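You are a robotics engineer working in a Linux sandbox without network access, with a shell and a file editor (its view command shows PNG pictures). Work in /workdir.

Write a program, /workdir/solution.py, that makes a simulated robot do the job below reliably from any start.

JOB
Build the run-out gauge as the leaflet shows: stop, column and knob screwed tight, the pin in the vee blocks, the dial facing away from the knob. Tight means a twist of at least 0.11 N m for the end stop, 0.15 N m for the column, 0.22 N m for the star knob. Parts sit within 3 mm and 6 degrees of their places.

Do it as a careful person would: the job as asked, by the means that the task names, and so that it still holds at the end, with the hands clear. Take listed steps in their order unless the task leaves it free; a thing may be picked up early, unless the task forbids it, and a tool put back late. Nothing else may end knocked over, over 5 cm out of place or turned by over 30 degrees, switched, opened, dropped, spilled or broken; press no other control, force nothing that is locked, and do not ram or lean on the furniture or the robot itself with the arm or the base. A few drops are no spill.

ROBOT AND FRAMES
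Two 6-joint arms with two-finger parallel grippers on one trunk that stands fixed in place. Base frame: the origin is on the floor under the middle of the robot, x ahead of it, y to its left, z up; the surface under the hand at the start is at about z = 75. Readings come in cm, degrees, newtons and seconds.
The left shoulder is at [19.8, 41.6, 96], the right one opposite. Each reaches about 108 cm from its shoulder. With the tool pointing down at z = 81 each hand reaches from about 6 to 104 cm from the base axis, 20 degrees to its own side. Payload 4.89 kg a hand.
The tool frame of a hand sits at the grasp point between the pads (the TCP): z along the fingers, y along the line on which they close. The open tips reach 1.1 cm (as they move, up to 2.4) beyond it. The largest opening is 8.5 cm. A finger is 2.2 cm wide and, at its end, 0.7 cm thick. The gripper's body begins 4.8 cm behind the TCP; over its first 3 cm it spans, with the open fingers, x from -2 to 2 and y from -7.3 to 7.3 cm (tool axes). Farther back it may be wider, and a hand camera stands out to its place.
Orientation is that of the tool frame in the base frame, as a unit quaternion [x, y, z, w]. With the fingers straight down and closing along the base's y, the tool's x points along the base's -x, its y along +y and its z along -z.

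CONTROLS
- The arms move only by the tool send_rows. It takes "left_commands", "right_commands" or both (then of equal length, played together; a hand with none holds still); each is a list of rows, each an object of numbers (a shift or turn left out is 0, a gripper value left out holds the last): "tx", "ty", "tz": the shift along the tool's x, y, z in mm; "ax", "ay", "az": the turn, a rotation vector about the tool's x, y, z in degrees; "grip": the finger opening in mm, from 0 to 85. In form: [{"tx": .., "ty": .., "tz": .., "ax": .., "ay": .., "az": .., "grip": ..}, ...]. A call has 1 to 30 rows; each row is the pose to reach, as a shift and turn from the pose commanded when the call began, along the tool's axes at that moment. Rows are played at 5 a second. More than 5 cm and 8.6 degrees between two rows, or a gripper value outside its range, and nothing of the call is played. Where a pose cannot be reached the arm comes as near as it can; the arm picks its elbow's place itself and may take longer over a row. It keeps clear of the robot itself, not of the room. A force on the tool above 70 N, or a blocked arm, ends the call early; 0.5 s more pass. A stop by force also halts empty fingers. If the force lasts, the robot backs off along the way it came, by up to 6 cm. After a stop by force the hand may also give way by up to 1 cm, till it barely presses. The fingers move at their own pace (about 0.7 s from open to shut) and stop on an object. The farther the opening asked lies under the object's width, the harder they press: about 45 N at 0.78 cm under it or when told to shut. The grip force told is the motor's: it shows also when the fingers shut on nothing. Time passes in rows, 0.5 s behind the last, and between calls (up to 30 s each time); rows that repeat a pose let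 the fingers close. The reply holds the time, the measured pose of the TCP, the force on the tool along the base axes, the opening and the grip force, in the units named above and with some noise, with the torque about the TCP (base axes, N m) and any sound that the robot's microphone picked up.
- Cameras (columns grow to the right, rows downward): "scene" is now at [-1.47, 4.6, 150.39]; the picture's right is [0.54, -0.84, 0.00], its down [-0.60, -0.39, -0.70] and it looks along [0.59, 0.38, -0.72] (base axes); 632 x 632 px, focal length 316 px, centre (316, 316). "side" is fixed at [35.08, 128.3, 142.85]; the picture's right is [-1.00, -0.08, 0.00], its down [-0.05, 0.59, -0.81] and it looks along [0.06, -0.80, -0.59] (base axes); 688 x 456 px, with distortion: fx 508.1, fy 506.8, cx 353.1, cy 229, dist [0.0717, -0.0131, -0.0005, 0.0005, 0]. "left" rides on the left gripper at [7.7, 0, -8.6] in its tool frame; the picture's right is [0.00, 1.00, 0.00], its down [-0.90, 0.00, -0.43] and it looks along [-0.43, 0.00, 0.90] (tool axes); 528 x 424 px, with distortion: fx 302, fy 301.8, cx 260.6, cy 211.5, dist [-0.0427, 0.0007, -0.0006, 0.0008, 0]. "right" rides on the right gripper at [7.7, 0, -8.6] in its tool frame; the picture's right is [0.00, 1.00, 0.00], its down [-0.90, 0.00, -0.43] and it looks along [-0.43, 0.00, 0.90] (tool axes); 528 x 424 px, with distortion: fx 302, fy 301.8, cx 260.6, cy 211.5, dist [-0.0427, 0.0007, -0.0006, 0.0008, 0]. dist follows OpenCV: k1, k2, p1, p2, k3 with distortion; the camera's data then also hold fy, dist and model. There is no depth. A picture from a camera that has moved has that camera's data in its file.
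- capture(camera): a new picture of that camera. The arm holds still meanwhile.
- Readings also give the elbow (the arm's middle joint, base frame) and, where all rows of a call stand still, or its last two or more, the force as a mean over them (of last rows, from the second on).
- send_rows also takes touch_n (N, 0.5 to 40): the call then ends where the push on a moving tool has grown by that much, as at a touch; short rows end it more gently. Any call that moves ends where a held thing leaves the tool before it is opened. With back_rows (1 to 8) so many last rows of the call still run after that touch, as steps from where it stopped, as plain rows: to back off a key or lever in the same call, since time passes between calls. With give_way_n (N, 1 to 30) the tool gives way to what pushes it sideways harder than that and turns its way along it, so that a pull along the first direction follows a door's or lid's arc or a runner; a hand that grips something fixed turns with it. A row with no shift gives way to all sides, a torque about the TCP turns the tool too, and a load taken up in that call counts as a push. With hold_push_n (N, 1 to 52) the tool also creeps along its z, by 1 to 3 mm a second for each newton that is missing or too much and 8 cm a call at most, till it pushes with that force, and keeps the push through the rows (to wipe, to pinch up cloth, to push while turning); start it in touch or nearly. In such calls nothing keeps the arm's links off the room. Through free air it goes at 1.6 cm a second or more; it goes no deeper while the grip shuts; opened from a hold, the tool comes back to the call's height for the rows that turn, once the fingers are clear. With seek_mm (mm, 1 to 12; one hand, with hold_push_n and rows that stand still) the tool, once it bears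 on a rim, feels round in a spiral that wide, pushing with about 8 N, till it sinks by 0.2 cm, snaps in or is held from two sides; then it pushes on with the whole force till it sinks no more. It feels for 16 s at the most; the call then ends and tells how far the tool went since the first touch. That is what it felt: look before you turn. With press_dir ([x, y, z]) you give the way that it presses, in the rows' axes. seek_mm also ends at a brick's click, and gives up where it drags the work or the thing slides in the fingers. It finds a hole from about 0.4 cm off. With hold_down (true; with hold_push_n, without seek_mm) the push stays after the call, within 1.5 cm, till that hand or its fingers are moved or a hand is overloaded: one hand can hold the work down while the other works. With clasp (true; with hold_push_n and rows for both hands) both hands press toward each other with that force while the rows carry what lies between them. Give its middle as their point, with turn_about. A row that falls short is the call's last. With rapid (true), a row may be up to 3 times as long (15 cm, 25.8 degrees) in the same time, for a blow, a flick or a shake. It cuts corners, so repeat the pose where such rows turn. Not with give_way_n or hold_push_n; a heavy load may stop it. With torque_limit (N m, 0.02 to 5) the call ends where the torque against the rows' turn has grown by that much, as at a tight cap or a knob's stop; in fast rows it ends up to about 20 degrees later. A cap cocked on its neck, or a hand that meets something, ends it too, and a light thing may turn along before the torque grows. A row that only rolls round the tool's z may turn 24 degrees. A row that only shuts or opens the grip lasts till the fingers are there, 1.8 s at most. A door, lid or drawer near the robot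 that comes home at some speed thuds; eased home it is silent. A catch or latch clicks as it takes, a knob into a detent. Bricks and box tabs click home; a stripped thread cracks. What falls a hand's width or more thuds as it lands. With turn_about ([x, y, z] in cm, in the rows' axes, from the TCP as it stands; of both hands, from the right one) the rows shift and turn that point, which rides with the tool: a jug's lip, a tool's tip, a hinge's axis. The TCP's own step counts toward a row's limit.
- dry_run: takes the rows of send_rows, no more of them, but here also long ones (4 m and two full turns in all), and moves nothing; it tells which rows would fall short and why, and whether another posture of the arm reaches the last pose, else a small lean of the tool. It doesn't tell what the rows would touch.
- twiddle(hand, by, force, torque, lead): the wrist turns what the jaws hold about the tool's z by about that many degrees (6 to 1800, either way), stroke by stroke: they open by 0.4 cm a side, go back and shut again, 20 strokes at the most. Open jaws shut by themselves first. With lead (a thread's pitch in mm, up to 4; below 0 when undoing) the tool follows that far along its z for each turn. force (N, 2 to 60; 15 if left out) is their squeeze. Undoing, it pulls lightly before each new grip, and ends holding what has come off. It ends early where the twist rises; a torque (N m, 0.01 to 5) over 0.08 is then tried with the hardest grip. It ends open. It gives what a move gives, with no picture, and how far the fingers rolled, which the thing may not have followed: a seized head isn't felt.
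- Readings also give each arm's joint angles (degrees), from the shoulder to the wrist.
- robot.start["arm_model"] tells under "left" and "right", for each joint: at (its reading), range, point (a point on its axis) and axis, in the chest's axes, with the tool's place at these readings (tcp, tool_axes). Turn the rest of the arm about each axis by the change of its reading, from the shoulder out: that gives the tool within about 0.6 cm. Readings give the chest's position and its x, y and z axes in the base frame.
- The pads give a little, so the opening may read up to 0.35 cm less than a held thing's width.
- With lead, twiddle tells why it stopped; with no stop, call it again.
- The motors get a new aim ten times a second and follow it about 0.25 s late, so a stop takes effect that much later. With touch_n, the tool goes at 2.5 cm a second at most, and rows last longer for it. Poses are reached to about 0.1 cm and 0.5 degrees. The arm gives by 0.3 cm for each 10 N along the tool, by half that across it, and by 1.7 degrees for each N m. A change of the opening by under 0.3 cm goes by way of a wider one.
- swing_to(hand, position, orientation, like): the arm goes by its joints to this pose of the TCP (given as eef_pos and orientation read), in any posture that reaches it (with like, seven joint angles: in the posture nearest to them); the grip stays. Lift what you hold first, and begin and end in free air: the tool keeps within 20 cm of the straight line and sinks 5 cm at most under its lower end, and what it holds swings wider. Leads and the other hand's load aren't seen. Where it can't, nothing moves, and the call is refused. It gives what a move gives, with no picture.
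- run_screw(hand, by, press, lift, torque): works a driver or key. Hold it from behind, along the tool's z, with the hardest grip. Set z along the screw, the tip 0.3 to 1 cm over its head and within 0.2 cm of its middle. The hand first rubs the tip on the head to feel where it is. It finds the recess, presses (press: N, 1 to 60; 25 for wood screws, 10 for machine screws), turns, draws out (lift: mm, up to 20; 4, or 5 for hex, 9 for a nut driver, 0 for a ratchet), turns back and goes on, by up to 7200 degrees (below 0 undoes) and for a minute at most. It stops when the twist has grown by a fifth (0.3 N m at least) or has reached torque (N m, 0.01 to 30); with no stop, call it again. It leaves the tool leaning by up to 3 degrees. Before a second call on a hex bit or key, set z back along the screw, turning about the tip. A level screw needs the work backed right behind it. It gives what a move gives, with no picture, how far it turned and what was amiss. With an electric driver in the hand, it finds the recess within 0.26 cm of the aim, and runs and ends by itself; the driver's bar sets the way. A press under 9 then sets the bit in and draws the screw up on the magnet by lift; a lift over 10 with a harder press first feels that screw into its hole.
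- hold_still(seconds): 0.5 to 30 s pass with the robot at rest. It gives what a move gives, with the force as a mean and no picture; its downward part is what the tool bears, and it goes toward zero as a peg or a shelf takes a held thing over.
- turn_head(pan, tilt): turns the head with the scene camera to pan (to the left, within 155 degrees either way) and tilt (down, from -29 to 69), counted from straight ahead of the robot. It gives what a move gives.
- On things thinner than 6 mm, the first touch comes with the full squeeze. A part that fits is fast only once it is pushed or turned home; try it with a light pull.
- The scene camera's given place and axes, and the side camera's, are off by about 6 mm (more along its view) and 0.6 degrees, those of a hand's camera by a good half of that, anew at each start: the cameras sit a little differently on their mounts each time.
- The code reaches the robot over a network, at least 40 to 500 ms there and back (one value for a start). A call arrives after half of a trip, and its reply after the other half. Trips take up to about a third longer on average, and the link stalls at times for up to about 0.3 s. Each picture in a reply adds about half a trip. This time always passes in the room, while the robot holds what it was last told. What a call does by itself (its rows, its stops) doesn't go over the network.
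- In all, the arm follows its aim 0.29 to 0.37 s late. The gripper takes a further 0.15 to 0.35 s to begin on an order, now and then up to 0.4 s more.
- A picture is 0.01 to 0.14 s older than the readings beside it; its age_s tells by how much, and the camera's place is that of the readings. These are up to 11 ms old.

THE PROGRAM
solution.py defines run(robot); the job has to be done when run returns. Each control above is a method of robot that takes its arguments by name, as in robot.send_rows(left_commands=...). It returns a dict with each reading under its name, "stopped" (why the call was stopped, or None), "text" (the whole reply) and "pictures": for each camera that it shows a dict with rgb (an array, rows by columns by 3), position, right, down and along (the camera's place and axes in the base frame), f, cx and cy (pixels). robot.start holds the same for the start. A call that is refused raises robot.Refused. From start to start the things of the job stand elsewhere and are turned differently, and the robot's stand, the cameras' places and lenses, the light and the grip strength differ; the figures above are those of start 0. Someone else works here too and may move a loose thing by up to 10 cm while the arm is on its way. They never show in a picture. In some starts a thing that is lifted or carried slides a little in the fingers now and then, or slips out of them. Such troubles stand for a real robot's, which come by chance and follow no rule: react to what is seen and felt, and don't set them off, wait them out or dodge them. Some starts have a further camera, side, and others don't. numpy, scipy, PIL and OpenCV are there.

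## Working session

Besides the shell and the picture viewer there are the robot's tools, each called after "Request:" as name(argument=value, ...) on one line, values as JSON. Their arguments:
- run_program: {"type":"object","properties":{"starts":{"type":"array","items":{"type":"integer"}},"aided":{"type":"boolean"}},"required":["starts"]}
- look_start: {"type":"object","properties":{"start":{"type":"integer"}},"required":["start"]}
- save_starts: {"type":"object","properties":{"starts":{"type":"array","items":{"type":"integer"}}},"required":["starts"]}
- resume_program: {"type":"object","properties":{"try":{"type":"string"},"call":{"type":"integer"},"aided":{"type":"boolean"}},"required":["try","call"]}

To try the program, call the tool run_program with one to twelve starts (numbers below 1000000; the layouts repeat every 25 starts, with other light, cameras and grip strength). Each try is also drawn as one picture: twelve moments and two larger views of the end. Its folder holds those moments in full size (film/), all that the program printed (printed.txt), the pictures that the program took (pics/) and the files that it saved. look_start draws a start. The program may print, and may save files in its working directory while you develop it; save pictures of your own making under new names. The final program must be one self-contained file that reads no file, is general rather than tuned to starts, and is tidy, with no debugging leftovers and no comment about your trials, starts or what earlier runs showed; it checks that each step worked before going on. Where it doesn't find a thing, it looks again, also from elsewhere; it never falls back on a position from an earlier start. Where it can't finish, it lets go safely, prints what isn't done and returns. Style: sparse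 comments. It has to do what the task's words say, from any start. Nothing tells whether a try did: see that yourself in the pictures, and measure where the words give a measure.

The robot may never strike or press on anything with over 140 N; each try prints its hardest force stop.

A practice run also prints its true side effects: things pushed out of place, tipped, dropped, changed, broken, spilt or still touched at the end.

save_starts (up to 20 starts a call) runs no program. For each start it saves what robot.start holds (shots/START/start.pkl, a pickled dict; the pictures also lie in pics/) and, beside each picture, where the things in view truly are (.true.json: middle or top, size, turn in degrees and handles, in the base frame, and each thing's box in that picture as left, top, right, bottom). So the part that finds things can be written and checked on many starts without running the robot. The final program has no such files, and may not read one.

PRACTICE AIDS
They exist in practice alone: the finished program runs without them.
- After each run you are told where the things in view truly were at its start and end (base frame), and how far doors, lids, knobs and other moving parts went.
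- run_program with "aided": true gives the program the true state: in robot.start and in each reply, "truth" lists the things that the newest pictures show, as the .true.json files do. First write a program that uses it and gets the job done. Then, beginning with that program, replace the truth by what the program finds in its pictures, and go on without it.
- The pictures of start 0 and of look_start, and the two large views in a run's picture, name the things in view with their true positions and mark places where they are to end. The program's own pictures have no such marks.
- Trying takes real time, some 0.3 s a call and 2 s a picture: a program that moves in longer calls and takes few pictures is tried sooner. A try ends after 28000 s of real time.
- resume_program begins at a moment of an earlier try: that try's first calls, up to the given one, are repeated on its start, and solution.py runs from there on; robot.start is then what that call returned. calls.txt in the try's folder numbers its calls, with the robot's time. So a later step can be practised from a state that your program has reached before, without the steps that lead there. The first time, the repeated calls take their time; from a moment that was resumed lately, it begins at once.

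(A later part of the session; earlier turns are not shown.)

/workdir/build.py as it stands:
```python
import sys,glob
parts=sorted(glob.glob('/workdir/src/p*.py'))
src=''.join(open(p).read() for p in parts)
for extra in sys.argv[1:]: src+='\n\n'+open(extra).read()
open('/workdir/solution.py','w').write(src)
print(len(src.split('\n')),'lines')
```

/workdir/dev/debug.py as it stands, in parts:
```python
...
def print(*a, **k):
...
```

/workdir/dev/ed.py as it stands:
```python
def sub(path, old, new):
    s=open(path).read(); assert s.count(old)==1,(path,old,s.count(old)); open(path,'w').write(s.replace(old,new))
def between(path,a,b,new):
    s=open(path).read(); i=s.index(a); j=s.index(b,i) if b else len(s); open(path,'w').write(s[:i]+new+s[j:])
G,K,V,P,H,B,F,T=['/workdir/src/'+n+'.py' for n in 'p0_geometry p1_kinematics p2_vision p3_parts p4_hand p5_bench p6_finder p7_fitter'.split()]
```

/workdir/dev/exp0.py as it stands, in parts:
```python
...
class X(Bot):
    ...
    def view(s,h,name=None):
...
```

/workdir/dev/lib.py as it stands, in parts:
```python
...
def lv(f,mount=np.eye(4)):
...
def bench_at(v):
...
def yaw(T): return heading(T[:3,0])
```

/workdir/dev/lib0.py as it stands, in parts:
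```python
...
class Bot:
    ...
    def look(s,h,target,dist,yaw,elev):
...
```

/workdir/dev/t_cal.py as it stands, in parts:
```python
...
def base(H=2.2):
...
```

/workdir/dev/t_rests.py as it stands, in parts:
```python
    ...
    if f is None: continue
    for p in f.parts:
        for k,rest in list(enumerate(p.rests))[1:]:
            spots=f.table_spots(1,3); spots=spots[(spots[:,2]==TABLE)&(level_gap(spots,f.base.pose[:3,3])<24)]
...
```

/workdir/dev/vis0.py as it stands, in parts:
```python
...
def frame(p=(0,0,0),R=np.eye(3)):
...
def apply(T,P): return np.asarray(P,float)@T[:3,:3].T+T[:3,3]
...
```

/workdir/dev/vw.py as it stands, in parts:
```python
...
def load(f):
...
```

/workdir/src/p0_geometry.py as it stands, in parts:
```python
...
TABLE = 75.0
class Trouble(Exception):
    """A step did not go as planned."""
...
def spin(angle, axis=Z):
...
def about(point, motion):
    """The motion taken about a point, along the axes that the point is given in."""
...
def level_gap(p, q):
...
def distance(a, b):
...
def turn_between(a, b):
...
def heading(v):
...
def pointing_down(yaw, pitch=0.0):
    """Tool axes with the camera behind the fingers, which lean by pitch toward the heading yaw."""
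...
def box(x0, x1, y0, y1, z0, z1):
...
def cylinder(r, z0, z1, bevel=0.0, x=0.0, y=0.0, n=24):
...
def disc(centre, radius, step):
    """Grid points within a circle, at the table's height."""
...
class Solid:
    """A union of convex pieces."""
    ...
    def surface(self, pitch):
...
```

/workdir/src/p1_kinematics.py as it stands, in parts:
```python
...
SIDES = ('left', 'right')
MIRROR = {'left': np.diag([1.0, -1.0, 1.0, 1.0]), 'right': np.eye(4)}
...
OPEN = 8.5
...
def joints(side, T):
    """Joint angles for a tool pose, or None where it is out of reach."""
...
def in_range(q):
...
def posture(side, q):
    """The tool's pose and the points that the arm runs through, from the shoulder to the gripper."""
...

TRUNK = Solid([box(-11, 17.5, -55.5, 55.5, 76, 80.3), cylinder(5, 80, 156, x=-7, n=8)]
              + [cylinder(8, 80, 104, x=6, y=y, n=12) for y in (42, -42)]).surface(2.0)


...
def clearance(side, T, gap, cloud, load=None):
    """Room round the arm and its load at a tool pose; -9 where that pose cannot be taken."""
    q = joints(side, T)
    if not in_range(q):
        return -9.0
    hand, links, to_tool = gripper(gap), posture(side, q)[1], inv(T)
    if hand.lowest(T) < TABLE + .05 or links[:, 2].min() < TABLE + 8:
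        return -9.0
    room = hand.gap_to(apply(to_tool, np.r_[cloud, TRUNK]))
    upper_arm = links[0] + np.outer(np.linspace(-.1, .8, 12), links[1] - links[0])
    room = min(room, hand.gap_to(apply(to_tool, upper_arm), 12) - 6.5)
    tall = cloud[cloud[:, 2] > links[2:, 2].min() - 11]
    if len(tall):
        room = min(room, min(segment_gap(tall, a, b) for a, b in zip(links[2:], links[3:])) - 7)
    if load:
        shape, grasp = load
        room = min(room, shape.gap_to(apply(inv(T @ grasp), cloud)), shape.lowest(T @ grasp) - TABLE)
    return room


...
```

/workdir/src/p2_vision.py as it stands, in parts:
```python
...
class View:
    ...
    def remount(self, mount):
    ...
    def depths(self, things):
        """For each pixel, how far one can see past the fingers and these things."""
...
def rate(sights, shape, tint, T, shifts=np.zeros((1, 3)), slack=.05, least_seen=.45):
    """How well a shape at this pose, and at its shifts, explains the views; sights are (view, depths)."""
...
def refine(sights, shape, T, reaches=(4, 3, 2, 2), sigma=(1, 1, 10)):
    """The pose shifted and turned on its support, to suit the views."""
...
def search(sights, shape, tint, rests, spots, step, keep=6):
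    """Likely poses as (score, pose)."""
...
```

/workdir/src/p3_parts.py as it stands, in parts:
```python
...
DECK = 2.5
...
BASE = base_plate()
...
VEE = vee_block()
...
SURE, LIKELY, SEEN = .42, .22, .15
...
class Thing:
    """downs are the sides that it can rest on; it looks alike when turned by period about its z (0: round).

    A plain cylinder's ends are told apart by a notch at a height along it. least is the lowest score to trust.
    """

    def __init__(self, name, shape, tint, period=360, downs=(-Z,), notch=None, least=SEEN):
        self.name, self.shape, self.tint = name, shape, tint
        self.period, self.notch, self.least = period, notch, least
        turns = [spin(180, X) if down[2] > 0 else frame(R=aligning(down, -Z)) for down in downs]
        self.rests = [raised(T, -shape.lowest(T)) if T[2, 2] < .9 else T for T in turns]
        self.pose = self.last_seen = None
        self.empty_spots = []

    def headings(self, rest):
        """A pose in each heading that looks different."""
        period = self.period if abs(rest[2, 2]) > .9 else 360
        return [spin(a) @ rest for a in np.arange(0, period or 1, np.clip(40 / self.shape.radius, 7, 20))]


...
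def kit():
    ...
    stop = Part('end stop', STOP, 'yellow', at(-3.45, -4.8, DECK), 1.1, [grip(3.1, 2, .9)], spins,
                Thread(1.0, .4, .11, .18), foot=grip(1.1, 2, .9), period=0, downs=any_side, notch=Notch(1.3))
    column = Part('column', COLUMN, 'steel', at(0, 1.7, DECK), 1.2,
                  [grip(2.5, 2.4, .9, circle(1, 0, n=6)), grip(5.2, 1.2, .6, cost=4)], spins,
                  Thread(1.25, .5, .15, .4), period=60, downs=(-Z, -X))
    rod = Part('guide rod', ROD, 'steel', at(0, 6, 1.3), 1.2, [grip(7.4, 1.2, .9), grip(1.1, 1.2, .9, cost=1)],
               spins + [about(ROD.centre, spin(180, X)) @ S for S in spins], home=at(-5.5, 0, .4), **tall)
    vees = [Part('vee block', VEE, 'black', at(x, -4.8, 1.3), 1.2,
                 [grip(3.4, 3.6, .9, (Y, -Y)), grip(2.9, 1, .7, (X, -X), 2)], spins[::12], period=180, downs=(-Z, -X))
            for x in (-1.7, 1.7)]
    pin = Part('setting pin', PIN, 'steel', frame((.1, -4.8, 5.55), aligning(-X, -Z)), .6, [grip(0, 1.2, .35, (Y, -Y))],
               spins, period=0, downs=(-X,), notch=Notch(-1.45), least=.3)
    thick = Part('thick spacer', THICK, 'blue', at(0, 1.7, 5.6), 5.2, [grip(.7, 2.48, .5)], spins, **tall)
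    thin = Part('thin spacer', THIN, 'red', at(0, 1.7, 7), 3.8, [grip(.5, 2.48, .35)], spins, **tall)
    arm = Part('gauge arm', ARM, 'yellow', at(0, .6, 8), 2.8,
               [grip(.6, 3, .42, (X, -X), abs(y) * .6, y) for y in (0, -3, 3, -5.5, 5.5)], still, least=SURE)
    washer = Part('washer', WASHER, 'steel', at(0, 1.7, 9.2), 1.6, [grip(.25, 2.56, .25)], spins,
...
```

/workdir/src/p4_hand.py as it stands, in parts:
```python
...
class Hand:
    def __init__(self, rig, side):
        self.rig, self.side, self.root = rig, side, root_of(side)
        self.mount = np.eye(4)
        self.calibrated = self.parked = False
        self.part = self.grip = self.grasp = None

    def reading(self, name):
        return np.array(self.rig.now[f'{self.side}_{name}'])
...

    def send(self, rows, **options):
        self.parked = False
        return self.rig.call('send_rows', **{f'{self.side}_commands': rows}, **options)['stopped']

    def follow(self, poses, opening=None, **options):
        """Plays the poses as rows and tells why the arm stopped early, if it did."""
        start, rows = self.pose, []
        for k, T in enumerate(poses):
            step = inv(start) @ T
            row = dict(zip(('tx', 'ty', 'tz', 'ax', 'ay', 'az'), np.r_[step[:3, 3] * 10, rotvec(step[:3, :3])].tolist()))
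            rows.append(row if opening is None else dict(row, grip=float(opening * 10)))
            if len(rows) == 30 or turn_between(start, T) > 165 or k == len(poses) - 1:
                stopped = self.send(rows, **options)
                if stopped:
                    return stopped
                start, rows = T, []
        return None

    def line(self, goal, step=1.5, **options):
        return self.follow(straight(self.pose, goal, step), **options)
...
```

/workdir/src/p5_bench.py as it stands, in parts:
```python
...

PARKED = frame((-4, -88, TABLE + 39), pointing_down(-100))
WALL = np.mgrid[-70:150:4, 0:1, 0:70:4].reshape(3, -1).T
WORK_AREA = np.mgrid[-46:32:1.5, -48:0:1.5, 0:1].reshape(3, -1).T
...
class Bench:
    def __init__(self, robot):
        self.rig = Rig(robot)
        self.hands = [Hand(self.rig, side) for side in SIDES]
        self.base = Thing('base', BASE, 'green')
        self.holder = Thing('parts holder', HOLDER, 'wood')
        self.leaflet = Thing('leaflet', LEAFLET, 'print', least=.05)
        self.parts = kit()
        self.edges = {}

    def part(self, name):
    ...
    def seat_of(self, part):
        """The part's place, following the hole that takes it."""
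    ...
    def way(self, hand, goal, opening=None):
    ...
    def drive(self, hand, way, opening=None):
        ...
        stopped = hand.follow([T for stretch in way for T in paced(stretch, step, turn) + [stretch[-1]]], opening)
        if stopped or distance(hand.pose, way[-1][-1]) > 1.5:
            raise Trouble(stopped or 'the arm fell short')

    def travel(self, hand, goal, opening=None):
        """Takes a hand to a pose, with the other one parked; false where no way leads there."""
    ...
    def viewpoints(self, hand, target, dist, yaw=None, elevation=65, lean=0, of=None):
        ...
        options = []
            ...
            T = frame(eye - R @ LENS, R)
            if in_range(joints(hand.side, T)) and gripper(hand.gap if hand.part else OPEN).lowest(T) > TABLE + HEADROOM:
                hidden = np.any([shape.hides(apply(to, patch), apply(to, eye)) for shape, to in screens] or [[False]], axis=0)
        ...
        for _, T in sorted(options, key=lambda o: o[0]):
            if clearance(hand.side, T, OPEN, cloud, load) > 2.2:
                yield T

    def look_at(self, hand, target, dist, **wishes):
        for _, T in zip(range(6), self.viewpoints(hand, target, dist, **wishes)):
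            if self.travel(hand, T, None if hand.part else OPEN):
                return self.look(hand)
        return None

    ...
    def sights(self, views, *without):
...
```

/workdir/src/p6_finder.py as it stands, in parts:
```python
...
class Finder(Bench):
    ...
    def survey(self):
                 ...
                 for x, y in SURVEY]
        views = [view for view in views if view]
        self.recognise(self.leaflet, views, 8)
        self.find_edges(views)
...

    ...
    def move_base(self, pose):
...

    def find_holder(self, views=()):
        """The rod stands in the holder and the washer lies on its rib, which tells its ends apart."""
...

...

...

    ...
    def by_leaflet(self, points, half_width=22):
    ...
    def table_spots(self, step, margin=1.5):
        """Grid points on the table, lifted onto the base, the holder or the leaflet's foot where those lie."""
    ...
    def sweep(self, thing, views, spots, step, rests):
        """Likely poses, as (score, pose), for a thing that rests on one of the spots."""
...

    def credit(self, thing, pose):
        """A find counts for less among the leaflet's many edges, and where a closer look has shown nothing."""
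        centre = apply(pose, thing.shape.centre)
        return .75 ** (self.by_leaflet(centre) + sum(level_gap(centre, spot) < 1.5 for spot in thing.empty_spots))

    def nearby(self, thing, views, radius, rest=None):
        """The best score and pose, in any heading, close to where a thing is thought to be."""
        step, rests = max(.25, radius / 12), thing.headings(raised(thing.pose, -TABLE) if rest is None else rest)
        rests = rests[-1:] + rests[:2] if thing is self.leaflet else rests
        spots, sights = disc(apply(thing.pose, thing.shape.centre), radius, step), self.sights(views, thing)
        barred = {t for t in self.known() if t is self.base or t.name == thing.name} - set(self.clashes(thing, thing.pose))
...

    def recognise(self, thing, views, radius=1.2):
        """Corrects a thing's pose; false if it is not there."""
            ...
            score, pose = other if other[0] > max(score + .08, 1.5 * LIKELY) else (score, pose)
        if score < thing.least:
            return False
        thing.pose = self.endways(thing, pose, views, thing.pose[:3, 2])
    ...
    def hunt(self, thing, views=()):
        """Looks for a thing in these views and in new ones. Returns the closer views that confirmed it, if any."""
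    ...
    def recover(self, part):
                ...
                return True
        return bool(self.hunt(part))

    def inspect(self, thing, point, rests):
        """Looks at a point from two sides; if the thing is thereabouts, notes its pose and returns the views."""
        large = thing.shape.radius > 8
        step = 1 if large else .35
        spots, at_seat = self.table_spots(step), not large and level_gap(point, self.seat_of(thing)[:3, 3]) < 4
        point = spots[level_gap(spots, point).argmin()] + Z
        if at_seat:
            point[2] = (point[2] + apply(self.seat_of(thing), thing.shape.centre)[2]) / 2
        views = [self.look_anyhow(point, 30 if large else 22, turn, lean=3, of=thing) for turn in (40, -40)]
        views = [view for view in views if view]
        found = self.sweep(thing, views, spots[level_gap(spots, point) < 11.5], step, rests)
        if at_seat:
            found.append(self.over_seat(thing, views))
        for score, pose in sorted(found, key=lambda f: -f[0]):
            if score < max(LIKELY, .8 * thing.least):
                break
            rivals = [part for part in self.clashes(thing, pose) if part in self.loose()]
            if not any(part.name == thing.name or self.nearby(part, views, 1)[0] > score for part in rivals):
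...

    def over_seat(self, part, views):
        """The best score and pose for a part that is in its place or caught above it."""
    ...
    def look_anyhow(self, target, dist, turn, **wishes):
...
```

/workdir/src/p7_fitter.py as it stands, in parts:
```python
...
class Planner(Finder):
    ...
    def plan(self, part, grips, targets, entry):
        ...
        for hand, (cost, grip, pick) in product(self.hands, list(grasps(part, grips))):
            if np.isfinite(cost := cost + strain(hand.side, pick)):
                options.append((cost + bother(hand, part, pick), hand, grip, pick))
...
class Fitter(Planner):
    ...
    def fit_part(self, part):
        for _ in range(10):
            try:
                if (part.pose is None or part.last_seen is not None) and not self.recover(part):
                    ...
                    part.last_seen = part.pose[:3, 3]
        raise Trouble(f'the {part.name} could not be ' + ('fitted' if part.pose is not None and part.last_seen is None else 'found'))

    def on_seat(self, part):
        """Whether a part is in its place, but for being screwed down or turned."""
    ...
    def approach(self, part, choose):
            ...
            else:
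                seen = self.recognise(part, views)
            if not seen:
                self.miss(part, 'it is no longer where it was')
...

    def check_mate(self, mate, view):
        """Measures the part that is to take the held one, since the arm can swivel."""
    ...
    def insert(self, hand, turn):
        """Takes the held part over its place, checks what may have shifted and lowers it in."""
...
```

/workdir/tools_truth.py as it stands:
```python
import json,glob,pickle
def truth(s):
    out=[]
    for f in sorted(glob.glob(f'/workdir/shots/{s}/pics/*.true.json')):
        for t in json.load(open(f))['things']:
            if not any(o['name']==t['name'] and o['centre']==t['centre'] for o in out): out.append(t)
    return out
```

```bash
cd /workdir && ls runs/021_start19 | wc -l; cat > /tmp/e7.py <<'E'
import sys; sys.path.insert(0,'dev')
from ed import *
# the parked arm's shoulder is an obstacle
sub(B,"PARKED = frame((-4, -88, TABLE + 39), pointing_down(-100))\n","")
sub(K,"""TRUNK = Solid([box(-11, 17.5, -55.5, 55.5, 76, 80.3), cylinder(5, 80, 156, x=-7, n=8)]
              + [cylinder(8, 80, 104, x=6, y=y, n=12) for y in (42, -42)]).surface(2.0)
""","""def trunk(side):
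    \"\"\"Points on the robot that an arm keeps clear of: the trunk and the other arm's upper arm, parked.\"\"\"
    x, y, _ = posture('right', joints('right', PARKED))[1][0]
    pieces = [box(-11, 17.5, -55.5, 55.5, 76, 80.3), cylinder(5, 80, 156, x=-7, n=8), cylinder(9, 88, 140, x=x, y=-y, n=12)]
    return apply(MIRROR[side], Solid(pieces + [cylinder(8, 80, 104, x=6, y=s, n=12) for s in (42, -42)]).surface(2.0))


PARKED = frame((-4, -88, TABLE + 39), pointing_down(-100))
TRUNK = {side: trunk(side) for side in SIDES}
""")
sub(K,"np.r_[cloud, TRUNK]","np.r_[cloud, TRUNK[side]]")
# poses that the arm fell short of are avoided
sub(H,"        self.part = self.grip = self.grasp = None\n","        self.part = self.grip = self.grasp = None\n        self.unreached = []\n")
sub(H,"    def send(self, rows, **options):",'''    def strain(self, T):
        """How awkward a pose is, the more so near one that the arm has failed to get to."""
        return strain(self.side, T) + 15 * sum(distance(T, P) < 9 and turn_between(T, P) < 25 for P in self.unreached)

    def send(self, rows, **options):''')
sub(B,"""        if stopped or distance(hand.pose, way[-1][-1]) > 1.5:
            raise Trouble(stopped or 'the arm fell short')
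""","""        if stopped:
            raise Trouble(stopped)
        if distance(hand.pose, way[-1][-1]) > 1.5 or turn_between(hand.pose, way[-1][-1]) > 8:
            hand.unreached.append(way[-1][-1])
            raise FellShort('the arm fell short')
""")
sub(B,"""            if in_range(joints(hand.side, T)) and gripper""","""            if hand.strain(T) < np.inf and gripper""") if 0 else None
sub(B,"""            if clearance(hand.side, T, OPEN, cloud, load) > 2.2:
                yield T""","""            if not hand.failed_near(T) and clearance(hand.side, T, OPEN, cloud, load) > 2.2:
                yield T""")
sub(H,'''    def strain(self, T):
        """How awkward a pose is, the more so near one that the arm has failed to get to."""
        return strain(self.side, T) + 15 * sum(distance(T, P) < 9 and turn_between(T, P) < 25 for P in self.unreached)
''','''    def failed_near(self, T):
        return any(distance(T, P) < 9 and turn_between(T, P) < 25 for P in self.unreached)

    def strain(self, T):
        return strain(self.side, T) + 15 * self.failed_near(T)
''')
sub(B,"""            if self.travel(hand, T, None if hand.part else OPEN):
                return self.look(hand)
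""","""            with suppress(FellShort):
                if self.travel(hand, T, None if hand.part else OPEN):
                    return self.look(hand)
""")
s=open(T).read(); print(s.count('strain(hand.side, ')); open(T,'w').write(s.replace('strain(hand.side, ','hand.strain('))
E
python3 /tmp/e7.py; sed -n 1,24p src/p0*.py; grep -n "strain" src/*.py
```

```text
107
4
"""Builds the run-out gauge. Lengths are in cm, angles in degrees, poses are 4 x 4 matrices."""
from collections import namedtuple
from functools import lru_cache
from itertools import chain, product

import cv2
import numpy as np
from numpy.linalg import inv, norm
from scipy.spatial import ConvexHull, Delaunay, cKDTree
from scipy.spatial.transform import Rotation

X, Y, Z = np.eye(3)
TABLE = 75.0


class Trouble(Exception):
    """A step did not go as planned."""


class OutOfReach(Trouble):
    """A part cannot be taken as it lies."""


# ---------------------------------------------------------------- geometry
src/p1_kinematics.py:45:def strain(side, T):
src/p4_hand.py:50:    def strain(self, T):
src/p4_hand.py:51:        return strain(self.side, T) + 15 * self.failed_near(T)
src/p7_fitter.py:96:            if np.isfinite(cost := cost + hand.strain(pick)):
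src/p7_fitter.py:121:            if np.isfinite(cost := cost + hand.strain(tool)):
src/p7_fitter.py:150:            if np.isinf(hand.strain(pick)) or gripper(grip.opening).gap_to(apply(inv(pick), own)) < .1:
src/p7_fitter.py:156:                extra += max(hand.strain(T) for T in poses)
```

```bash
cd /workdir && cat > /tmp/e8.py <<'E'
import sys; sys.path.insert(0,'dev')
from ed import *
sub(G,"from functools import","from contextlib import suppress\nfrom functools import")
sub(G,'''    """A part cannot be taken as it lies."""
''','''    """A part cannot be taken as it lies."""


class FellShort(Trouble):
    """An arm did not get to where it was sent."""
''')
# base
sub(P,"""    A plain cylinder's ends are told apart by a notch at a height along it. least is the lowest score to trust.
    \"\"\"

    def __init__(self, name, shape, tint, period=360, downs=(-Z,), notch=None, least=SEEN):
        self.name, self.shape, self.tint = name, shape, tint
        self.period, self.notch, self.least = period, notch, least
""","""    A plain cylinder's ends are told apart by a notch at a height along it. least is the lowest score to trust,
    and sway how far the thing may turn once it has been found.
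    \"\"\"

    def __init__(self, name, shape, tint, period=360, downs=(-Z,), notch=None, least=SEEN, sway=360):
        self.name, self.shape, self.tint = name, shape, tint
        self.period, self.notch, self.least, self.sway = period, notch, least, sway
""")
sub(B,"Thing('base', BASE, 'green')","Thing('base', BASE, 'green', sway=45)")
sub(B,"'print', least=.05)","'print', least=.05, sway=8)")
sub(F,"        rests = rests[-1:] + rests[:2] if thing is self.leaflet else rests\n","        rests = [T for T in rests if turn_between(T, thing.pose) < thing.sway]\n")
sub(F,"""    def find_holder(self, views=()):""",'''    def follow_base(self, views, radius):
        """Corrects the base's pose if the views clearly show it elsewhere; false if they don't show it at all."""
        old_score = rate(self.sights(views, self.base), BASE, 'green', self.base.pose, least_seen=.15)[0]
        score, pose = self.nearby(self.base, views, radius)
        if score > max(old_score + .08, SEEN):
            self.move_base(pose)
        return max(score, old_score) > SEEN

    def find_holder(self, views=()):''')
between(T,"        views = [view for view in views if view]\n        sights = [(view, view.depths([self.leaflet, self.holder]))","    def check_mate","""        if not self.follow_base([view for view in views if view], 12):
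            raise Trouble('the base was not found again')
        return False

""")
between(F,"        large = thing.shape.radius > 8\n        step = 1 if large else .35","        for score, pose in sorted(found, key=lambda f: -f[0]):\n            if score < max(LIKELY, .8","""        large = thing.shape.radius > 8
        step = 1 if large else .35
        spots = self.table_spots(step)
        point = spots[level_gap(spots, point).argmin()] + Z
        if self.near_seat(thing, point):
            point[2] = (point[2] + apply(self.seat_of(thing), thing.shape.centre)[2]) / 2
        views = [self.look_anyhow(point, 30 if large else 22, turn, lean=3, of=thing) for turn in (40, -40)]
        views = [view for view in views if view]
        if not large and level_gap(point, self.base.pose[:3, 3]) < 11:
            self.follow_base(views, 4)
            spots = self.table_spots(step)
        found = self.sweep(thing, views, spots[level_gap(spots, point) < 11.5], step, rests)
        if self.near_seat(thing, point):
            found.append(self.over_seat(thing, views))
""")
sub(F,"""    def over_seat(self, part, views):""","""    def near_seat(self, thing, point):
        return thing in self.parts and level_gap(point, self.seat_of(thing)[:3, 3]) < 4

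    def over_seat(self, part, views):""")
# pin
between(F,"    def credit(self","    def nearby(",'''    def credit(self, thing, pose):
        """A find counts for less among the edges of the leaflet or the base's rim, and where a closer look has shown nothing."""
        centre = apply(pose, thing.shape.centre)
        doubts = self.by_leaflet(centre) + sum(level_gap(centre, spot) < 1.5 for spot in thing.empty_spots)
        if thing.tint == 'steel' and centre[2] > TABLE + DECK:
            doubts += 2 * (-1.2 < max(abs(apply(inv(self.base.pose), centre)[:2]) - [7.5, 8.5]) < .5)
        return .75 ** doubts

''')
sub(F,"def recognise(self, thing, views, radius=1.2):","def recognise(self, thing, views, radius=1.2, least=None):")
sub(F,"        if score < thing.least:\n","        if score < (least or thing.least):\n")
sub(T,"                seen = self.recognise(part, views)\n","                seen = self.recognise(part, views, least=max(SEEN, (.75 if seen else 1) * part.least))\n")
sub(F,"""        return bool(self.hunt(part))
""","""        if self.hunt(part):
            return True
        doubted, part.empty_spots = part.empty_spots, []
        return bool(doubted and self.hunt(part))
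""")
sub(T,"        for _ in range(10):\n            try:","        for _ in range(12):\n            try:")
sub(T,"""        raise Trouble(f'the {part.name} could not be ' + ('fitted' if part.pose is not None and part.last_seen is None else 'found'))
""","""        else:
            raise Trouble(f'the {part.name} could not be fitted')
        raise Trouble(f'the {part.name} could not be found')
""")
# vee
sub(P,"spins[::12], period=180, downs=(-Z, -X))","spins[::12], period=180, downs=(-Z, -X, -Y, Z))")
E
python3 /tmp/e8.py; python3 build.py dev/debug.py; awk '/INJECTED drop vee/{f=1} f' runs/021_start19/log.txt | cut -c1-200 | grep -v "view\|send_rows" | head -24
```

```text
2116 lines
 243    758 >>> INJECTED drop vee block (73.30 8.43 83.52 y-170.2 t179.9)
 243    758 >>> With the vee block: the held thing left the tool.
 250    769   sweep vee block [52, 53] ['0.23 (73.72 9.28 75.00 y18.9 t0.0)', '0.18 (67.97 -6.82 77.50 y35.5 t0.0)', '0.16 (75.83 7.68 75.50 y-64.6 t90.0)']
 250    769   nearby setting pin r 1 score 0.13 0.13 (75.11 11.47 75.60 y19.4 t90.0) -> (74.84 11.73 75.60 y-70.2 t90.0) TRUE c[73.9, 14.9, 75.6] z[74.9, 76.3] y-70 t90 d[ 0.94 -3.17  0.  ]
 250    769   inspect vee block [71.47  1.73 88.51] True (73.72 9.28 75.00 y18.9 t0.0)
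 250    769   plan left grip 1 tilt 0 (73.72 9.28 79.62 y108.9 t180.0) seat (67.98 -7.00 76.32 y34.7 t0.0)
 253    776   nearby vee block r 1.2 score 0.43 0.43 (73.72 9.28 75.00 y18.9 t0.0) -> (73.68 9.21 75.00 y19.9 t0.0) TRUE c[73.8, 8.9, 76.8] z[75.0, 78.6] y20 t90 d[-0.12  0.31  0.3 ]
 253    776   plan left grip 1 tilt 0 (73.68 9.21 79.62 y109.9 t180.0) seat (67.98 -7.00 76.32 y34.7 t0.0)
 257    785   took vee block gap 0.97 F [ 0.6 -0.9  0.1] grip 25.0
 261    791   load [0. 0. 0.] turn 0.0 gap 0.97 score 0.07 TRUE c[68.1, -7.2, 81.7] z[79.9, 83.5] y35 t90 d[-0.16  0.23  0.32]
 261    791   base score 0.49 exposure 0.48 True
 265    798   lowered (67.93 -6.96 77.50 y35.0 t0.0) short 1.18
 266    816       TEXT the left tool went since the first touch: [-1.18, 0.46, -0.03]
 266    816   felt 1.14
 270    820   load [0. 0. 0.] turn 0.0 gap 0.97 score 0.09 TRUE c[68.1, -7.2, 81.6] z[79.8, 83.5] y35 t91 d[-0.13  0.21  0.28]
 270    820   base score 0.43 exposure 0.47 True
 276    829   lowered (67.94 -6.99 77.52 y34.9 t0.4) short 1.20
 277    843       TEXT the left tool went since the first touch: [-1.11, 0.65, -0.07]
 277    843   felt 1.11
 281    847   load [0. 0. 0.] turn 0.0 gap 0.97 score 0.10 TRUE c[68.1, -7.2, 81.7] z[79.8, 83.5] y35 t91 d[-0.12  0.17  0.17]
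 281    847   base score 0.45 exposure 0.47 True
 284    853   lowered (67.99 -7.01 77.46 y34.7 t0.3) short 1.14
 285    867       TEXT the left tool went since the first touch: [-0.81, 0.79, -0.06]
 285    867   felt 1.06
```

```bash
cd /workdir && cat > /tmp/t6.py <<'E'
import sys; sys.path.insert(0,'dev')
from lib import *
def P(T): return None if T is None else '(%.2f %.2f %.2f y%.1f up%s)'%(*T[:3,3],yaw(T),T[2,:3].round(1))
def insp(run,ns,name,point,k=0):
    views=[lv(f'runs/{run}/v{n:03d}.pkl') for n in ns]; f=bench_at(views[0])
    part=[p for p in f.parts if p.name==name and not p.fitted][k]
    it=iter(views); f.look_anyhow=lambda *a,**k: next(it)
    old=f.sweep
    def sw(*a):
        r=old(*a); print('   ',['%.2f %s'%(s,P(T)) for s,T in sorted(r,key=lambda f:-f[0])[:4]]); return r
    f.sweep=sw; b=f.base.pose; t0=time.time()
    r=f.inspect(part,np.array(point),part.rests)
    print(run,ns,name,bool(r),P(part.pose),'on seat',part.pose is not None and f.on_seat(part),'base',P(b),'->',P(f.base.pose),[t['centre'] for t in views[0].truth if t['name'] in(name,'gauge base')],'%.0fs'%(time.time()-t0))
insp('021_start19',[52,53],'vee block',[71.47,1.73,88.5])
insp('021_start23',[28,29],'column',[49.94,40.95,88])
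insp('021_start23',[32,33],'column',[49.94,40.95,88])
insp('021_start23',[36,37],'column',[49.37,41.62,88])
insp('021_start8',[48,49],'setting pin',[58.26,46.14,85.75])
insp('021_start8',[52,53],'setting pin',[63.65,42.14,75.6])
insp('021_start8',[62,63],'setting pin',[61.64,41.9,78.1])
E
python3 /tmp/t6.py; sed -i 's/for p in f.parts:/for p in f.parts:/' dev/t_rests.py; cat > /tmp/t7.py <<'E'
exec(open('/workdir/dev/t_rests.py').read().replace("list(enumerate(p.rests))[1:]","(list(enumerate(p.rests))[2:] if p.shape is VEE else [])"))
E
for s in 3 8 19 11; do python3 /tmp/t7.py $s & done; wait
```

```text
    ['0.49 (74.52 7.02 76.80 y-160.4 up[0. 1. 0.])', '0.48 (73.13 10.96 76.80 y19.2 up[0. 1. 0.])', '0.29 (72.83 10.80 76.80 y25.7 up[0. 1. 0.])', '0.28 (73.73 9.26 75.00 y19.0 up[0. 0. 1.])']
021_start19 [52, 53] vee block True (74.52 7.02 76.80 y-160.4 up[0. 1. 0.]) on seat False base (72.11 -9.97 75.02 y-145.3 up[0. 0. 1.]) -> (72.11 -9.97 75.02 y-145.3 up[0. 0. 1.]) [[72.2, -10.0, 76.8], [73.8, 8.9, 76.8], [70.8, -5.2, 78.4]] 2s
    ['0.35 (44.80 43.12 77.50 y47.1 up[0. 0. 1.])', '0.31 (44.79 43.11 77.50 y-11.3 up[0. 0. 1.])', '0.13 (50.12 33.40 78.70 y-109.7 up[1. 0. 0.])', '0.13 (51.69 41.34 78.70 y-21.4 up[1. 0. 0.])']
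021_start23 [28, 29] column True (44.80 43.12 77.50 y47.1 up[0. 0. 1.]) on seat True base (45.06 44.18 74.96 y65.5 up[0. 0. 1.]) -> (46.37 42.48 74.96 y71.8 up[0. 0. 1.]) [[46.4, 42.4, 76.8], [44.8, 42.9, 82.1]] 2s
    ['0.34 (43.86 44.46 77.50 y6.9 up[0. 0. 1.])', '0.33 (43.86 44.46 77.50 y66.7 up[0. 0. 1.])', '0.17 (51.55 42.20 78.70 y64.2 up[1. 0. 0.])', '0.15 (43.82 43.70 78.70 y-94.2 up[1. 0. 0.])']
021_start23 [32, 33] column True (43.86 44.46 77.50 y6.9 up[0. 0. 1.]) on seat True base (45.06 44.18 74.96 y65.5 up[0. 0. 1.]) -> (45.37 43.80 74.96 y65.1 up[0. 0. 1.]) [[45.4, 43.7, 76.8], [43.9, 44.4, 82.1]] 1s
    ['0.34 (43.55 44.42 77.50 y9.2 up[0. 0. 1.])', '0.31 (43.53 44.66 77.50 y68.8 up[0. 0. 1.])', '0.13 (43.53 43.44 78.70 y-95.4 up[1. 0. 0.])', '0.13 (47.88 34.22 78.70 y-119.3 up[1. 0. 0.])']
021_start23 [36, 37] column True (43.55 44.42 77.50 y9.2 up[0. 0. 1.]) on seat True base (45.06 44.18 74.96 y65.5 up[0. 0. 1.]) -> (45.06 43.79 74.96 y65.6 up[0. 0. 1.]) [[45.1, 43.7, 76.8], [43.6, 44.4, 82.1]] 1s
    ['0.36 (63.36 42.14 75.60 y-71.1 up[1. 0. 0.])', '0.35 (63.38 42.08 75.60 y109.0 up[1. 0. 0.])', '0.11 (61.25 41.33 78.10 y93.4 up[1. 0. 0.])']
021_start8 [48, 49] setting pin True (63.36 42.14 75.60 y108.9 up[1. 0. 0.]) on seat False base (53.58 45.66 75.05 y93.1 up[0. 0. 1.]) -> (53.58 45.66 75.05 y93.1 up[0. 0. 1.]) [[53.5, 45.6, 76.8], [63.7, 42.1, 75.6]] 1s
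    ['0.25 (63.73 42.19 75.60 y109.3 up[1. 0. 0.])', '0.23 (63.72 42.19 75.60 y-70.7 up[1. 0. 0.])', '0.16 (59.77 39.38 78.10 y3.1 up[1. 0. 0.])']
021_start8 [52, 53] setting pin True (63.73 42.19 75.60 y109.3 up[1. 0. 0.]) on seat False base (53.58 45.66 75.05 y93.1 up[0. 0. 1.]) -> (53.58 45.66 75.05 y93.1 up[0. 0. 1.]) [[53.5, 45.6, 76.8], [63.7, 42.1, 75.6]] 1s
    ['0.37 (63.36 42.06 75.60 y-70.9 up[1. 0. 0.])', '0.37 (63.36 42.04 75.60 y109.1 up[1. 0. 0.])', '0.17 (60.73 50.55 78.10 y-87.2 up[1. 0. 0.])']
021_start8 [62, 63] setting pin True (63.36 42.06 75.60 y109.1 up[1. 0. 0.]) on seat False base (53.58 45.66 75.05 y93.1 up[0. 0. 1.]) -> (53.58 45.66 75.05 y93.1 up[0. 0. 1.]) [[53.5, 45.6, 76.8], [63.7, 42.1, 75.6]] 1s
11 vee block rest 2 [75.53 12.66] room 2.6 l g1 45>45 rest0, l g0 15>15, OK 4s
19 vee block rest 2 [58.26 -1.31] room 2.9 r g1 45>45 rest0, r g0 0>0, OK 4s
8 vee block rest 2 [50.39 34.79] room 2.7 r g1 45>45 rest0, l g0 0>0, OK 4s
3 vee block rest 2 [ 74.17 -20.52] room 3.5 r g1 0>0 rest2, r g1 45>45 rest0, r g0 0>0, OK 6s
8 vee block rest 3 [48.65 55.75] room 1.4 l g1 45>45 rest2, l g1 45>45 rest0, l g0 0>0, OK 5s
19 vee block rest 3 [ 51.17 -11.45] room 4.0 r g1 45>45 rest2, r g1 45>45 rest0, r g0 0>0, OK 7s
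19 vee block rest 2 [94.84 -5.29] room 4.0 r g1 30>60, OK 1s
8 vee block rest 2 [40.5  31.45] room 1.0 l g1 15>15 rest2, l g1 45>45 rest0, l g1 0>0, OK 4s
3 vee block rest 3 [64.44  3.04] room 2.8 r g1 45>45 rest0, r g1 45>45 rest0, r g0 0>0, OK 8s
11 vee block rest 3 [91.41 -5.36] room 0.5 r g0 45>45 rest3, r g1 45>45 rest0, r g1 45>45 rest0, r g0 0>0, OK 11s
11 vee block rest 2 [56.44 -6.66] room 1.0 r g1 30>60, OK 1s
19 vee block rest 3 [ 59.44 -14.86] room 3.3 r g1 45>45 rest0, r g1 45>45, OK 7s
3 vee block rest 2 [92.98 12.33] room 3.2 l g1 15>15 rest2, l g1 45>45 rest0, l g1 0>0, OK 5s
11 vee block rest 3 [85.08  8.81] room 4.0 r g1 30>60 rest2, r g1 45>45, OK 4s
8 vee block rest 3 [41.15 41.48] room 1.7 r g1 45>45 rest0, l g1 30>60 rest0, l g1 0>0, OK 8s
3 vee block rest 3 [88.08 11.36] room 2.2 l g1 45>45 rest2, r g1 45>45 rest0, r g1 0>0, OK 3s
```

```bash
cd /workdir && cat > /tmp/t8.py <<'E'
import sys,re; sys.path.insert(0,'dev')
from lib import *
from multiprocessing import Pool
def one(a):
    d,n,xy=a
    v=lv(f'{d}/v{n:03d}.pkl'); f=bench_at(v)
    part=min([p for p in f.parts if p.shape is VEE and p.pose is not None],key=lambda p:level_gap(p.pose[:3,3],np.r_[xy,0]))
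    if abs(part.pose[2,3]-TABLE)>.1 or part.pose[2,2]<.9: return None
    s0,T=f.nearby(part,[v],1.2)
    r=[f.nearby(part,[v],1.2,rest)[0] for rest in part.rests[1:]]
    return d,n,round(s0,2),np.round(r,2)
jobs=[]
for d in sorted(glob.glob('runs/02[01]_start*')+glob.glob('runs/019_start*')):
    if not glob.glob(d+'/v0*.pkl'): continue
    n=None
    for l in open(d+'/log.txt'):
        m=re.search(r'  view (\d+)',l)
        if m: n=int(m[1])
        m=re.search(r'nearby vee block r 1.2 .*?\((-?[\d.]+) (-?[\d.]+)',l)
        if m and (not jobs or jobs[-1][:2]!=(d,n)): jobs.append((d,n,(float(m[1]),float(m[2]))))
with Pool(4) as p: R_=[r for r in p.map(one,jobs) if r]
print(len(R_))
for r in sorted(R_,key=lambda r:r[2]-r[3].max())[:16]: print(r)
print(np.percentile([r[2] for r in R_],[0,10,50,90]), np.percentile([r[2]-r[3][2] for r in R_],[0,10,50,90]))
E
nproc; time python3 /tmp/t8.py; python3 dev/show.py 021_start19 52 54 -z
```

```text
2
42
('runs/021_start19', 62, np.float64(0.25), array([0.25, 0.54, 0.3 ]))
('runs/021_start19', 68, np.float64(0.23), array([0.23, 0.52, 0.3 ]))
('runs/021_start19', 90, np.float64(0.23), array([0.23, 0.52, 0.33]))
('runs/021_start19', 96, np.float64(0.25), array([0.25, 0.54, 0.31]))
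('runs/021_start19', 102, np.float64(0.25), array([0.25, 0.54, 0.33]))
('runs/021_start19', 93, np.float64(0.25), array([0.25, 0.52, 0.31]))
('runs/021_start19', 65, np.float64(0.26), array([0.26, 0.52, 0.31]))
('runs/021_start19', 54, np.float64(0.54), array([0.54, 0.58, 0.54]))
('runs/020_start10', 41, np.float64(0.57), array([0.57, 0.57, 0.57]))
('runs/020_start12', 30, np.float64(0.61), array([0.61, 0.61, 0.61]))
('runs/020_start12', 33, np.float64(0.8), array([0.8, 0.8, 0.8]))
('runs/020_start14', 47, np.float64(0.56), array([0.56, 0.56, 0.56]))
('runs/020_start15', 32, np.float64(0.54), array([0.54, 0.54, 0.54]))
('runs/020_start2', 35, np.float64(0.56), array([0.56, 0.56, 0.56]))
('runs/020_start2', 38, np.float64(0.76), array([0.76, 0.76, 0.76]))
('runs/020_start21', 42, np.float64(0.56), array([0.56, 0.56, 0.56]))
[0.23 0.25 0.57 0.74] [-0.1  -0.06  0.    0.06]
real	0m7.798s
user	0m14.321s
sys	0m0.337s
```

View /workdir/pics/show.png

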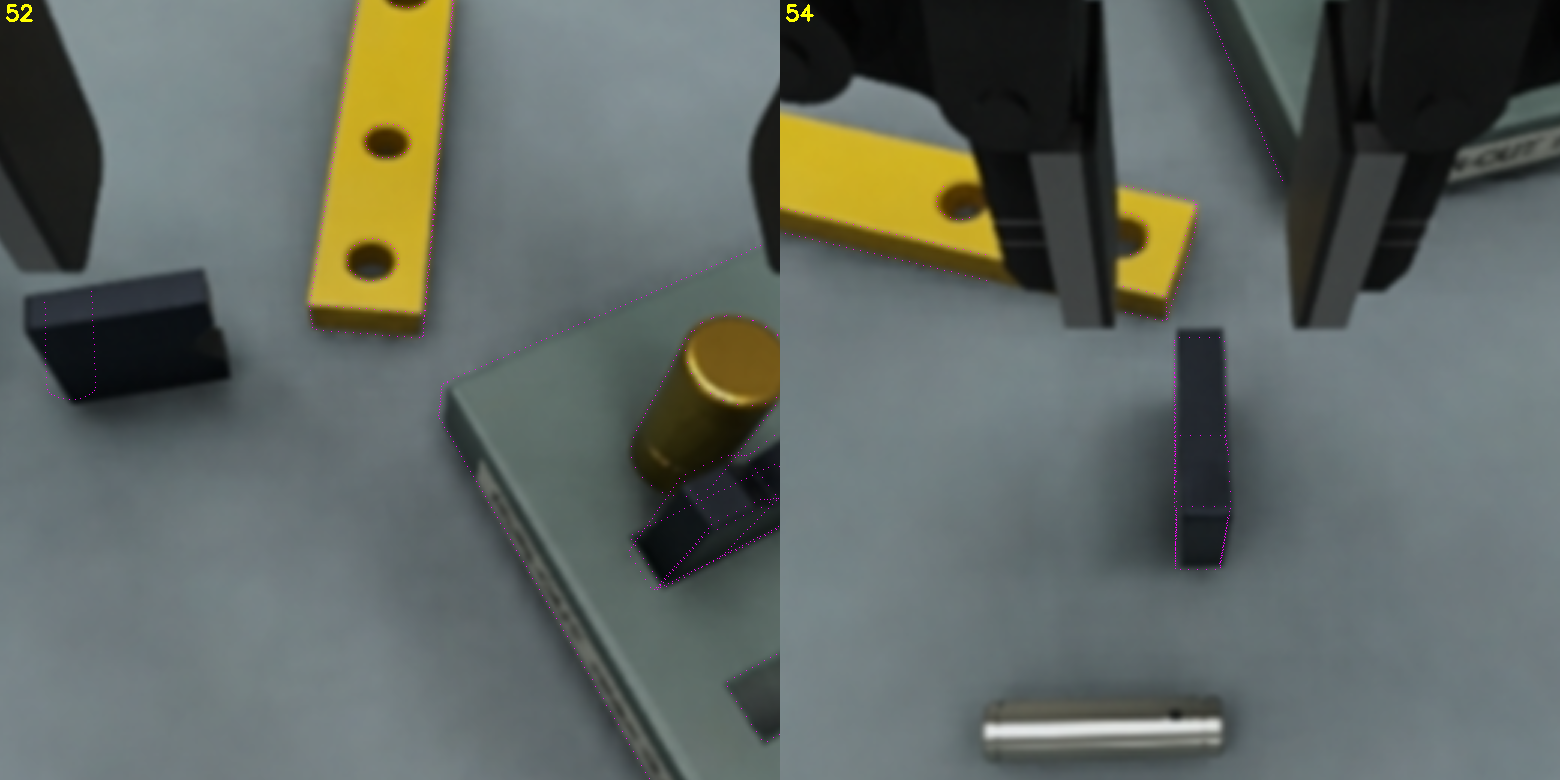

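```bash
cd /workdir && sed -n 68,149p src/p2*.py; grep -n "TINTS" -A14 src/p2*.py | head -22
```

```text
    'print': lambda r, g, b: printed(g) * ramp(g, -.4, 0),
    'wood': lambda r, g, b: ramp(r - b, .25, .5) * ramp(r - g, .1, .2),
    'yellow': lambda r, g, b: ramp(g - b - 1.2 * (r - g), .1, .3) * ramp(r - g, 0, .1),
    'blue': lambda r, g, b: ramp(b - r, .2, .6),
    'red': lambda r, g, b: ramp(r - g, .4, .8),
    'black': lambda r, g, b: ramp(np.maximum(r, b), -.15, -.55),
    'steel': lambda r, g, b: ramp(abs(r - b), .6, .4) * ramp(g, -1.3, -.9),
}


class View:
    """A picture freed of lens distortion. Colours are taken relative to the table's."""

    def __init__(self, picture, tool=None, gap=None, mount=np.eye(4), links=()):
        self.tool = tool
        self.K = np.array([[picture['f'], 0, picture['cx'] - .5],
                           [0, picture.get('fy', picture['f']), picture['cy'] - .5], [0, 0, 1]])
        self.height, self.width = picture['rgb'].shape[:2]
        maps = cv2.initUndistortRectifyMap(self.K, np.array(picture.get('dist', np.zeros(5)), float), None, self.K,
                                           (self.width, self.height), cv2.CV_32FC1)
        rgb = cv2.remap(picture['rgb'].astype(np.float32), *maps, cv2.INTER_CUBIC, borderMode=cv2.BORDER_REPLICATE)
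        self.rgb = cv2.GaussianBlur(rgb, (0, 0), .7).clip(0, 255)
        self.given = frame(picture['position'], np.c_[picture['right'], picture['down'], picture['along']])
        self.remount(mount)
        self.free = np.zeros((self.height, self.width), np.uint8)
        self.free[3:-3, 3:-3] = 1
        if tool is not None:
            self.free[-14:] = 0
            for piece in finger_pieces(gap):
                piece[:, 2] = np.maximum(piece[:, 2], -8)
                outline = cv2.convexHull(self.project(apply(tool, piece)).clip(-900, 1500).astype(np.int32))
                cv2.fillConvexPoly(self.free, outline, 0)
                cv2.polylines(self.free, [outline], True, 0, 16 if (mount == np.eye(4)).all() else 3)
        for point in links:
            depth = (point - self.eye) @ self.pose[:3, 2]
            if depth > .6 * norm(point - self.eye):
                centre = self.project(point).clip(-3000, 3000).astype(int).tolist()
                cv2.circle(self.free, centre, int(8 * self.K[0, 0] * norm(point - self.eye) / depth ** 2), 0, -1)
        self.table = np.median(self.rgb[self.free > 0], axis=0)
        self.cache = {}

    def remount(self, mount):
        self.pose = self.given @ mount
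        self.eye, self.matrix = self.pose[:3, 3], self.pose[:3, :3] @ self.K.T

    def project(self, points):
        h = (points - self.eye) @ self.matrix
        return h[..., :2] / np.maximum(h[..., 2:], .5)

    def pixel(self, uv):
        u, v = (uv + .5).astype(np.int32).T
        return (v.clip(0, self.height - 1) * self.width + u.clip(0, self.width - 1)).T

    def scale(self, point):
        return self.K[0, 0] / max((point - self.eye) @ self.pose[:3, 2], 5)

    def depths(self, things):
        """For each pixel, how far one can see past the fingers and these things."""
        depth = np.where(self.free > 0, np.float32(1e3), np.float32(-1e3))
        for thing in things:
            eye, rays = apply(inv(thing.pose), self.eye), inv(self.matrix) @ thing.pose[:3, :3]
            if (apply(thing.pose, thing.shape.centre) - self.eye) @ self.pose[:3, 2] < -thing.shape.radius:
                continue
            for piece, planes in zip(thing.shape.pieces, np.split(thing.shape.planes, thing.shape.first[1:])):
                h = (apply(thing.pose, piece) - self.eye) @ self.matrix
                uv = h[:, :2] / h[:, 2:] if h[:, 2].min() > 1 else np.array([[0, 0], [self.width, self.height]])
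                u0, v0 = np.clip(uv.min(0), 0, [self.width, self.height]).astype(int)
                u1, v1 = np.clip(uv.max(0) + 2, 0, [self.width, self.height]).astype(int)
                u, v = np.arange(u0, u1, dtype=np.float32), np.arange(v0, v1, dtype=np.float32)[:, None]
                enter, leave = np.zeros((v1 - v0, u1 - u0), np.float32), np.float32(1e3)
                for (a, b, c), outside in zip((planes[:, :3] @ rays.T).tolist(), (planes[:, :3] @ eye + planes[:, 3]).tolist()):
                    closing = -(a * u + b * v + c)
                    t = outside / np.maximum(closing, 1e-6) if outside > 0 else outside / np.minimum(closing, -1e-6)
                    enter, leave = (np.maximum(enter, t), leave) if outside > 0 else (enter, np.minimum(leave, t))
                window = depth[v0:v1, u0:u1]
                np.minimum(window, np.where(enter < leave, enter, 1e3), out=window)
        return depth.ravel()

    def shows(self, points, depths):
        return (points - self.eye) @ self.pose[:3, 2] < depths[self.pixel(self.project(points))] + .15

    def balance(self, spots, things=()):
65:TINTS = {
66-    'table': lambda r, g, b: ramp(np.hypot(r - g, b - g), .09, .05) * ramp(g, -1.1, -.8),
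67-    'green': lambda r, g, b: (.6 + .4 * ramp(g - b, .02, .05)) * ramp(g - r, -.05, -.01),
68-    'print': lambda r, g, b: printed(g) * ramp(g, -.4, 0),
69-    'wood': lambda r, g, b: ramp(r - b, .25, .5) * ramp(r - g, .1, .2),
70-    'yellow': lambda r, g, b: ramp(g - b - 1.2 * (r - g), .1, .3) * ramp(r - g, 0, .1),
71-    'blue': lambda r, g, b: ramp(b - r, .2, .6),
72-    'red': lambda r, g, b: ramp(r - g, .4, .8),
73-    'black': lambda r, g, b: ramp(np.maximum(r, b), -.15, -.55),
74-    'steel': lambda r, g, b: ramp(abs(r - b), .6, .4) * ramp(g, -1.3, -.9),
75-}
76-
77-
78-class View:
79-    """A picture freed of lens distortion. Colours are taken relative to the table's."""
--
160:            self.cache[name] = (100 * TINTS[name](*cv2.split(logs))).astype(np.int8).ravel()
161-        return self.cache[name]
162-
163-    def response(self, spread):
164-        """For each edge direction and pixel, how surely such an edge lies within the spread, in percent."""
165-        spread = min((0, 1, 2, 3, 5, 8), key=lambda s: abs(s - spread))
```

```bash
cd /workdir && cat > /tmp/t9.py <<'E'
import sys,re; sys.path.insert(0,'dev')
from lib import *
Placed=namedtuple('Placed','shape pose')
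def ev(v,T,U,D):
    a,b=(v.depths([Placed(VEE,P)]) for P in (T,U))
    shade=np.log(v.rgb.mean(2).ravel()+10)
    A=(abs(a)<500)&(b>500)&(D>a); B_=(abs(b)<500)&(a>500)&(D>b)
    if min(A.sum(),B_.sum())<3: return np.nan,0
    return shade[B_].mean()-shade[A].mean(), min(A.sum(),B_.sum())
def flip(T): return T@about(VEE.centre,spin(180,Y))
print(VEE.centre)
out=[]
for d in sorted(glob.glob('runs/020_start*')+glob.glob('runs/021_start*')):
    fs=sorted(glob.glob(d+'/v0*.pkl'))
    f=bench_at(lv(fs[19]))
    row=[]
    for x in fs[:16]:
        v=lv(x)
        v.remount(pickle.load(open(fs[19],'rb'))[3]) if v.side==lv(fs[19]).side else None
        for p in f.parts:
            if p.shape is VEE and p.pose is not None and not p.fitted:
                S=f.sights([v],p)
                T=refine(S,VEE,p.pose)
                if rate(S,VEE,'black',T)[0]>.35 and norm(v.eye-T[:3,3])<36:
                    U=refine(S,VEE,flip(T))
                    e=ev(v,T,flip(T),S[0][1]),ev(v,flip(U),U,S[0][1])
                    row.append('%.2f/%.2f(%d) %.2f'%(e[0][0],e[1][0],e[0][1],rate(S,VEE,'black',T)[0]-rate(S,VEE,'black',U)[0]))
    print(d,row)
for ns in ([52,53],[60,61],[62],[66,67],[68],[88,89],[90]):
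  for n in ns:
    v=lv('runs/021_start19/v%03d.pkl'%n); f=bench_at(v); p=[p for p in f.parts if p.shape is VEE and not p.fitted][0]
    t=min([t for t in v.truth if t['name']=='vee block'],key=lambda t:abs(t['tilt']-90)) if v.truth else None
    S=f.sights([v],p); r=search(S,VEE,'black',p.headings(p.rests[2]),disc(np.array(t['centre']),1,.25),.25,4)
    print(n,t['centre'],t['yaw'],[('%.2f'%s,round(heading(T[:3,2])),'%.2f(%d)'%ev(v,T,flip(T),S[0][1])) for s,T in r if s>.3])
E
python3 /tmp/t9.py
```

```text
[0.  0.  2.1]
runs/020_start10 []
runs/020_start12 []
runs/020_start14 []
runs/020_start15 []
runs/020_start2 []
runs/020_start21 []
runs/020_start24 []
runs/020_start8 []
runs/021_start11 []
runs/021_start16 []
runs/021_start19 []
runs/021_start22 []
runs/021_start23 []
runs/021_start4 []
runs/021_start6 []
runs/021_start8 []
52 [73.8, 8.9, 76.8] 20.0 [('0.48', 109, '-0.92(12)'), ('0.55', -71, '1.13(12)'), ('0.55', -71, '1.14(13)')]
53 [73.8, 8.9, 76.8] 20.0 [('0.52', 110, 'nan(0)'), ('0.46', -71, '0.05(6)')]
60 [48.0, -11.1, 76.8] 30.0 [('0.53', -60, '0.24(17)'), ('0.41', 120, '-0.13(17)')]
61 [48.0, -11.1, 76.8] 30.0 [('0.50', -60, '0.13(16)'), ('0.44', 120, '-0.08(15)')]
62 [48.0, -11.1, 76.8] 30.0 [('0.52', -60, '0.22(9)'), ('0.51', 120, '-0.14(10)')]
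66 [48.3, -11.7, 76.8] 30.0 [('0.54', -60, '0.30(19)'), ('0.42', 120, '-0.24(17)')]
67 [48.3, -11.7, 76.8] 30.0 [('0.51', -60, '0.07(15)'), ('0.46', 120, '-0.06(14)')]
68 [48.3, -11.7, 76.8] 30.0 [('0.52', -60, '0.34(12)'), ('0.50', 120, '-0.34(10)'), ('0.49', 119, '-0.08(8)')]
88 [48.5, -12.0, 76.8] 30.0 [('0.54', -61, '0.34(17)'), ('0.40', 120, '-0.21(18)')]
89 [48.5, -12.0, 76.8] 30.0 [('0.51', -60, '0.12(17)'), ('0.43', 120, '-0.05(17)')]
90 [48.5, -12.0, 76.8] 30.0 [('0.52', -60, '0.23(10)'), ('0.51', 120, '-0.07(7)'), ('0.33', 114, '-0.11(9)')]
```

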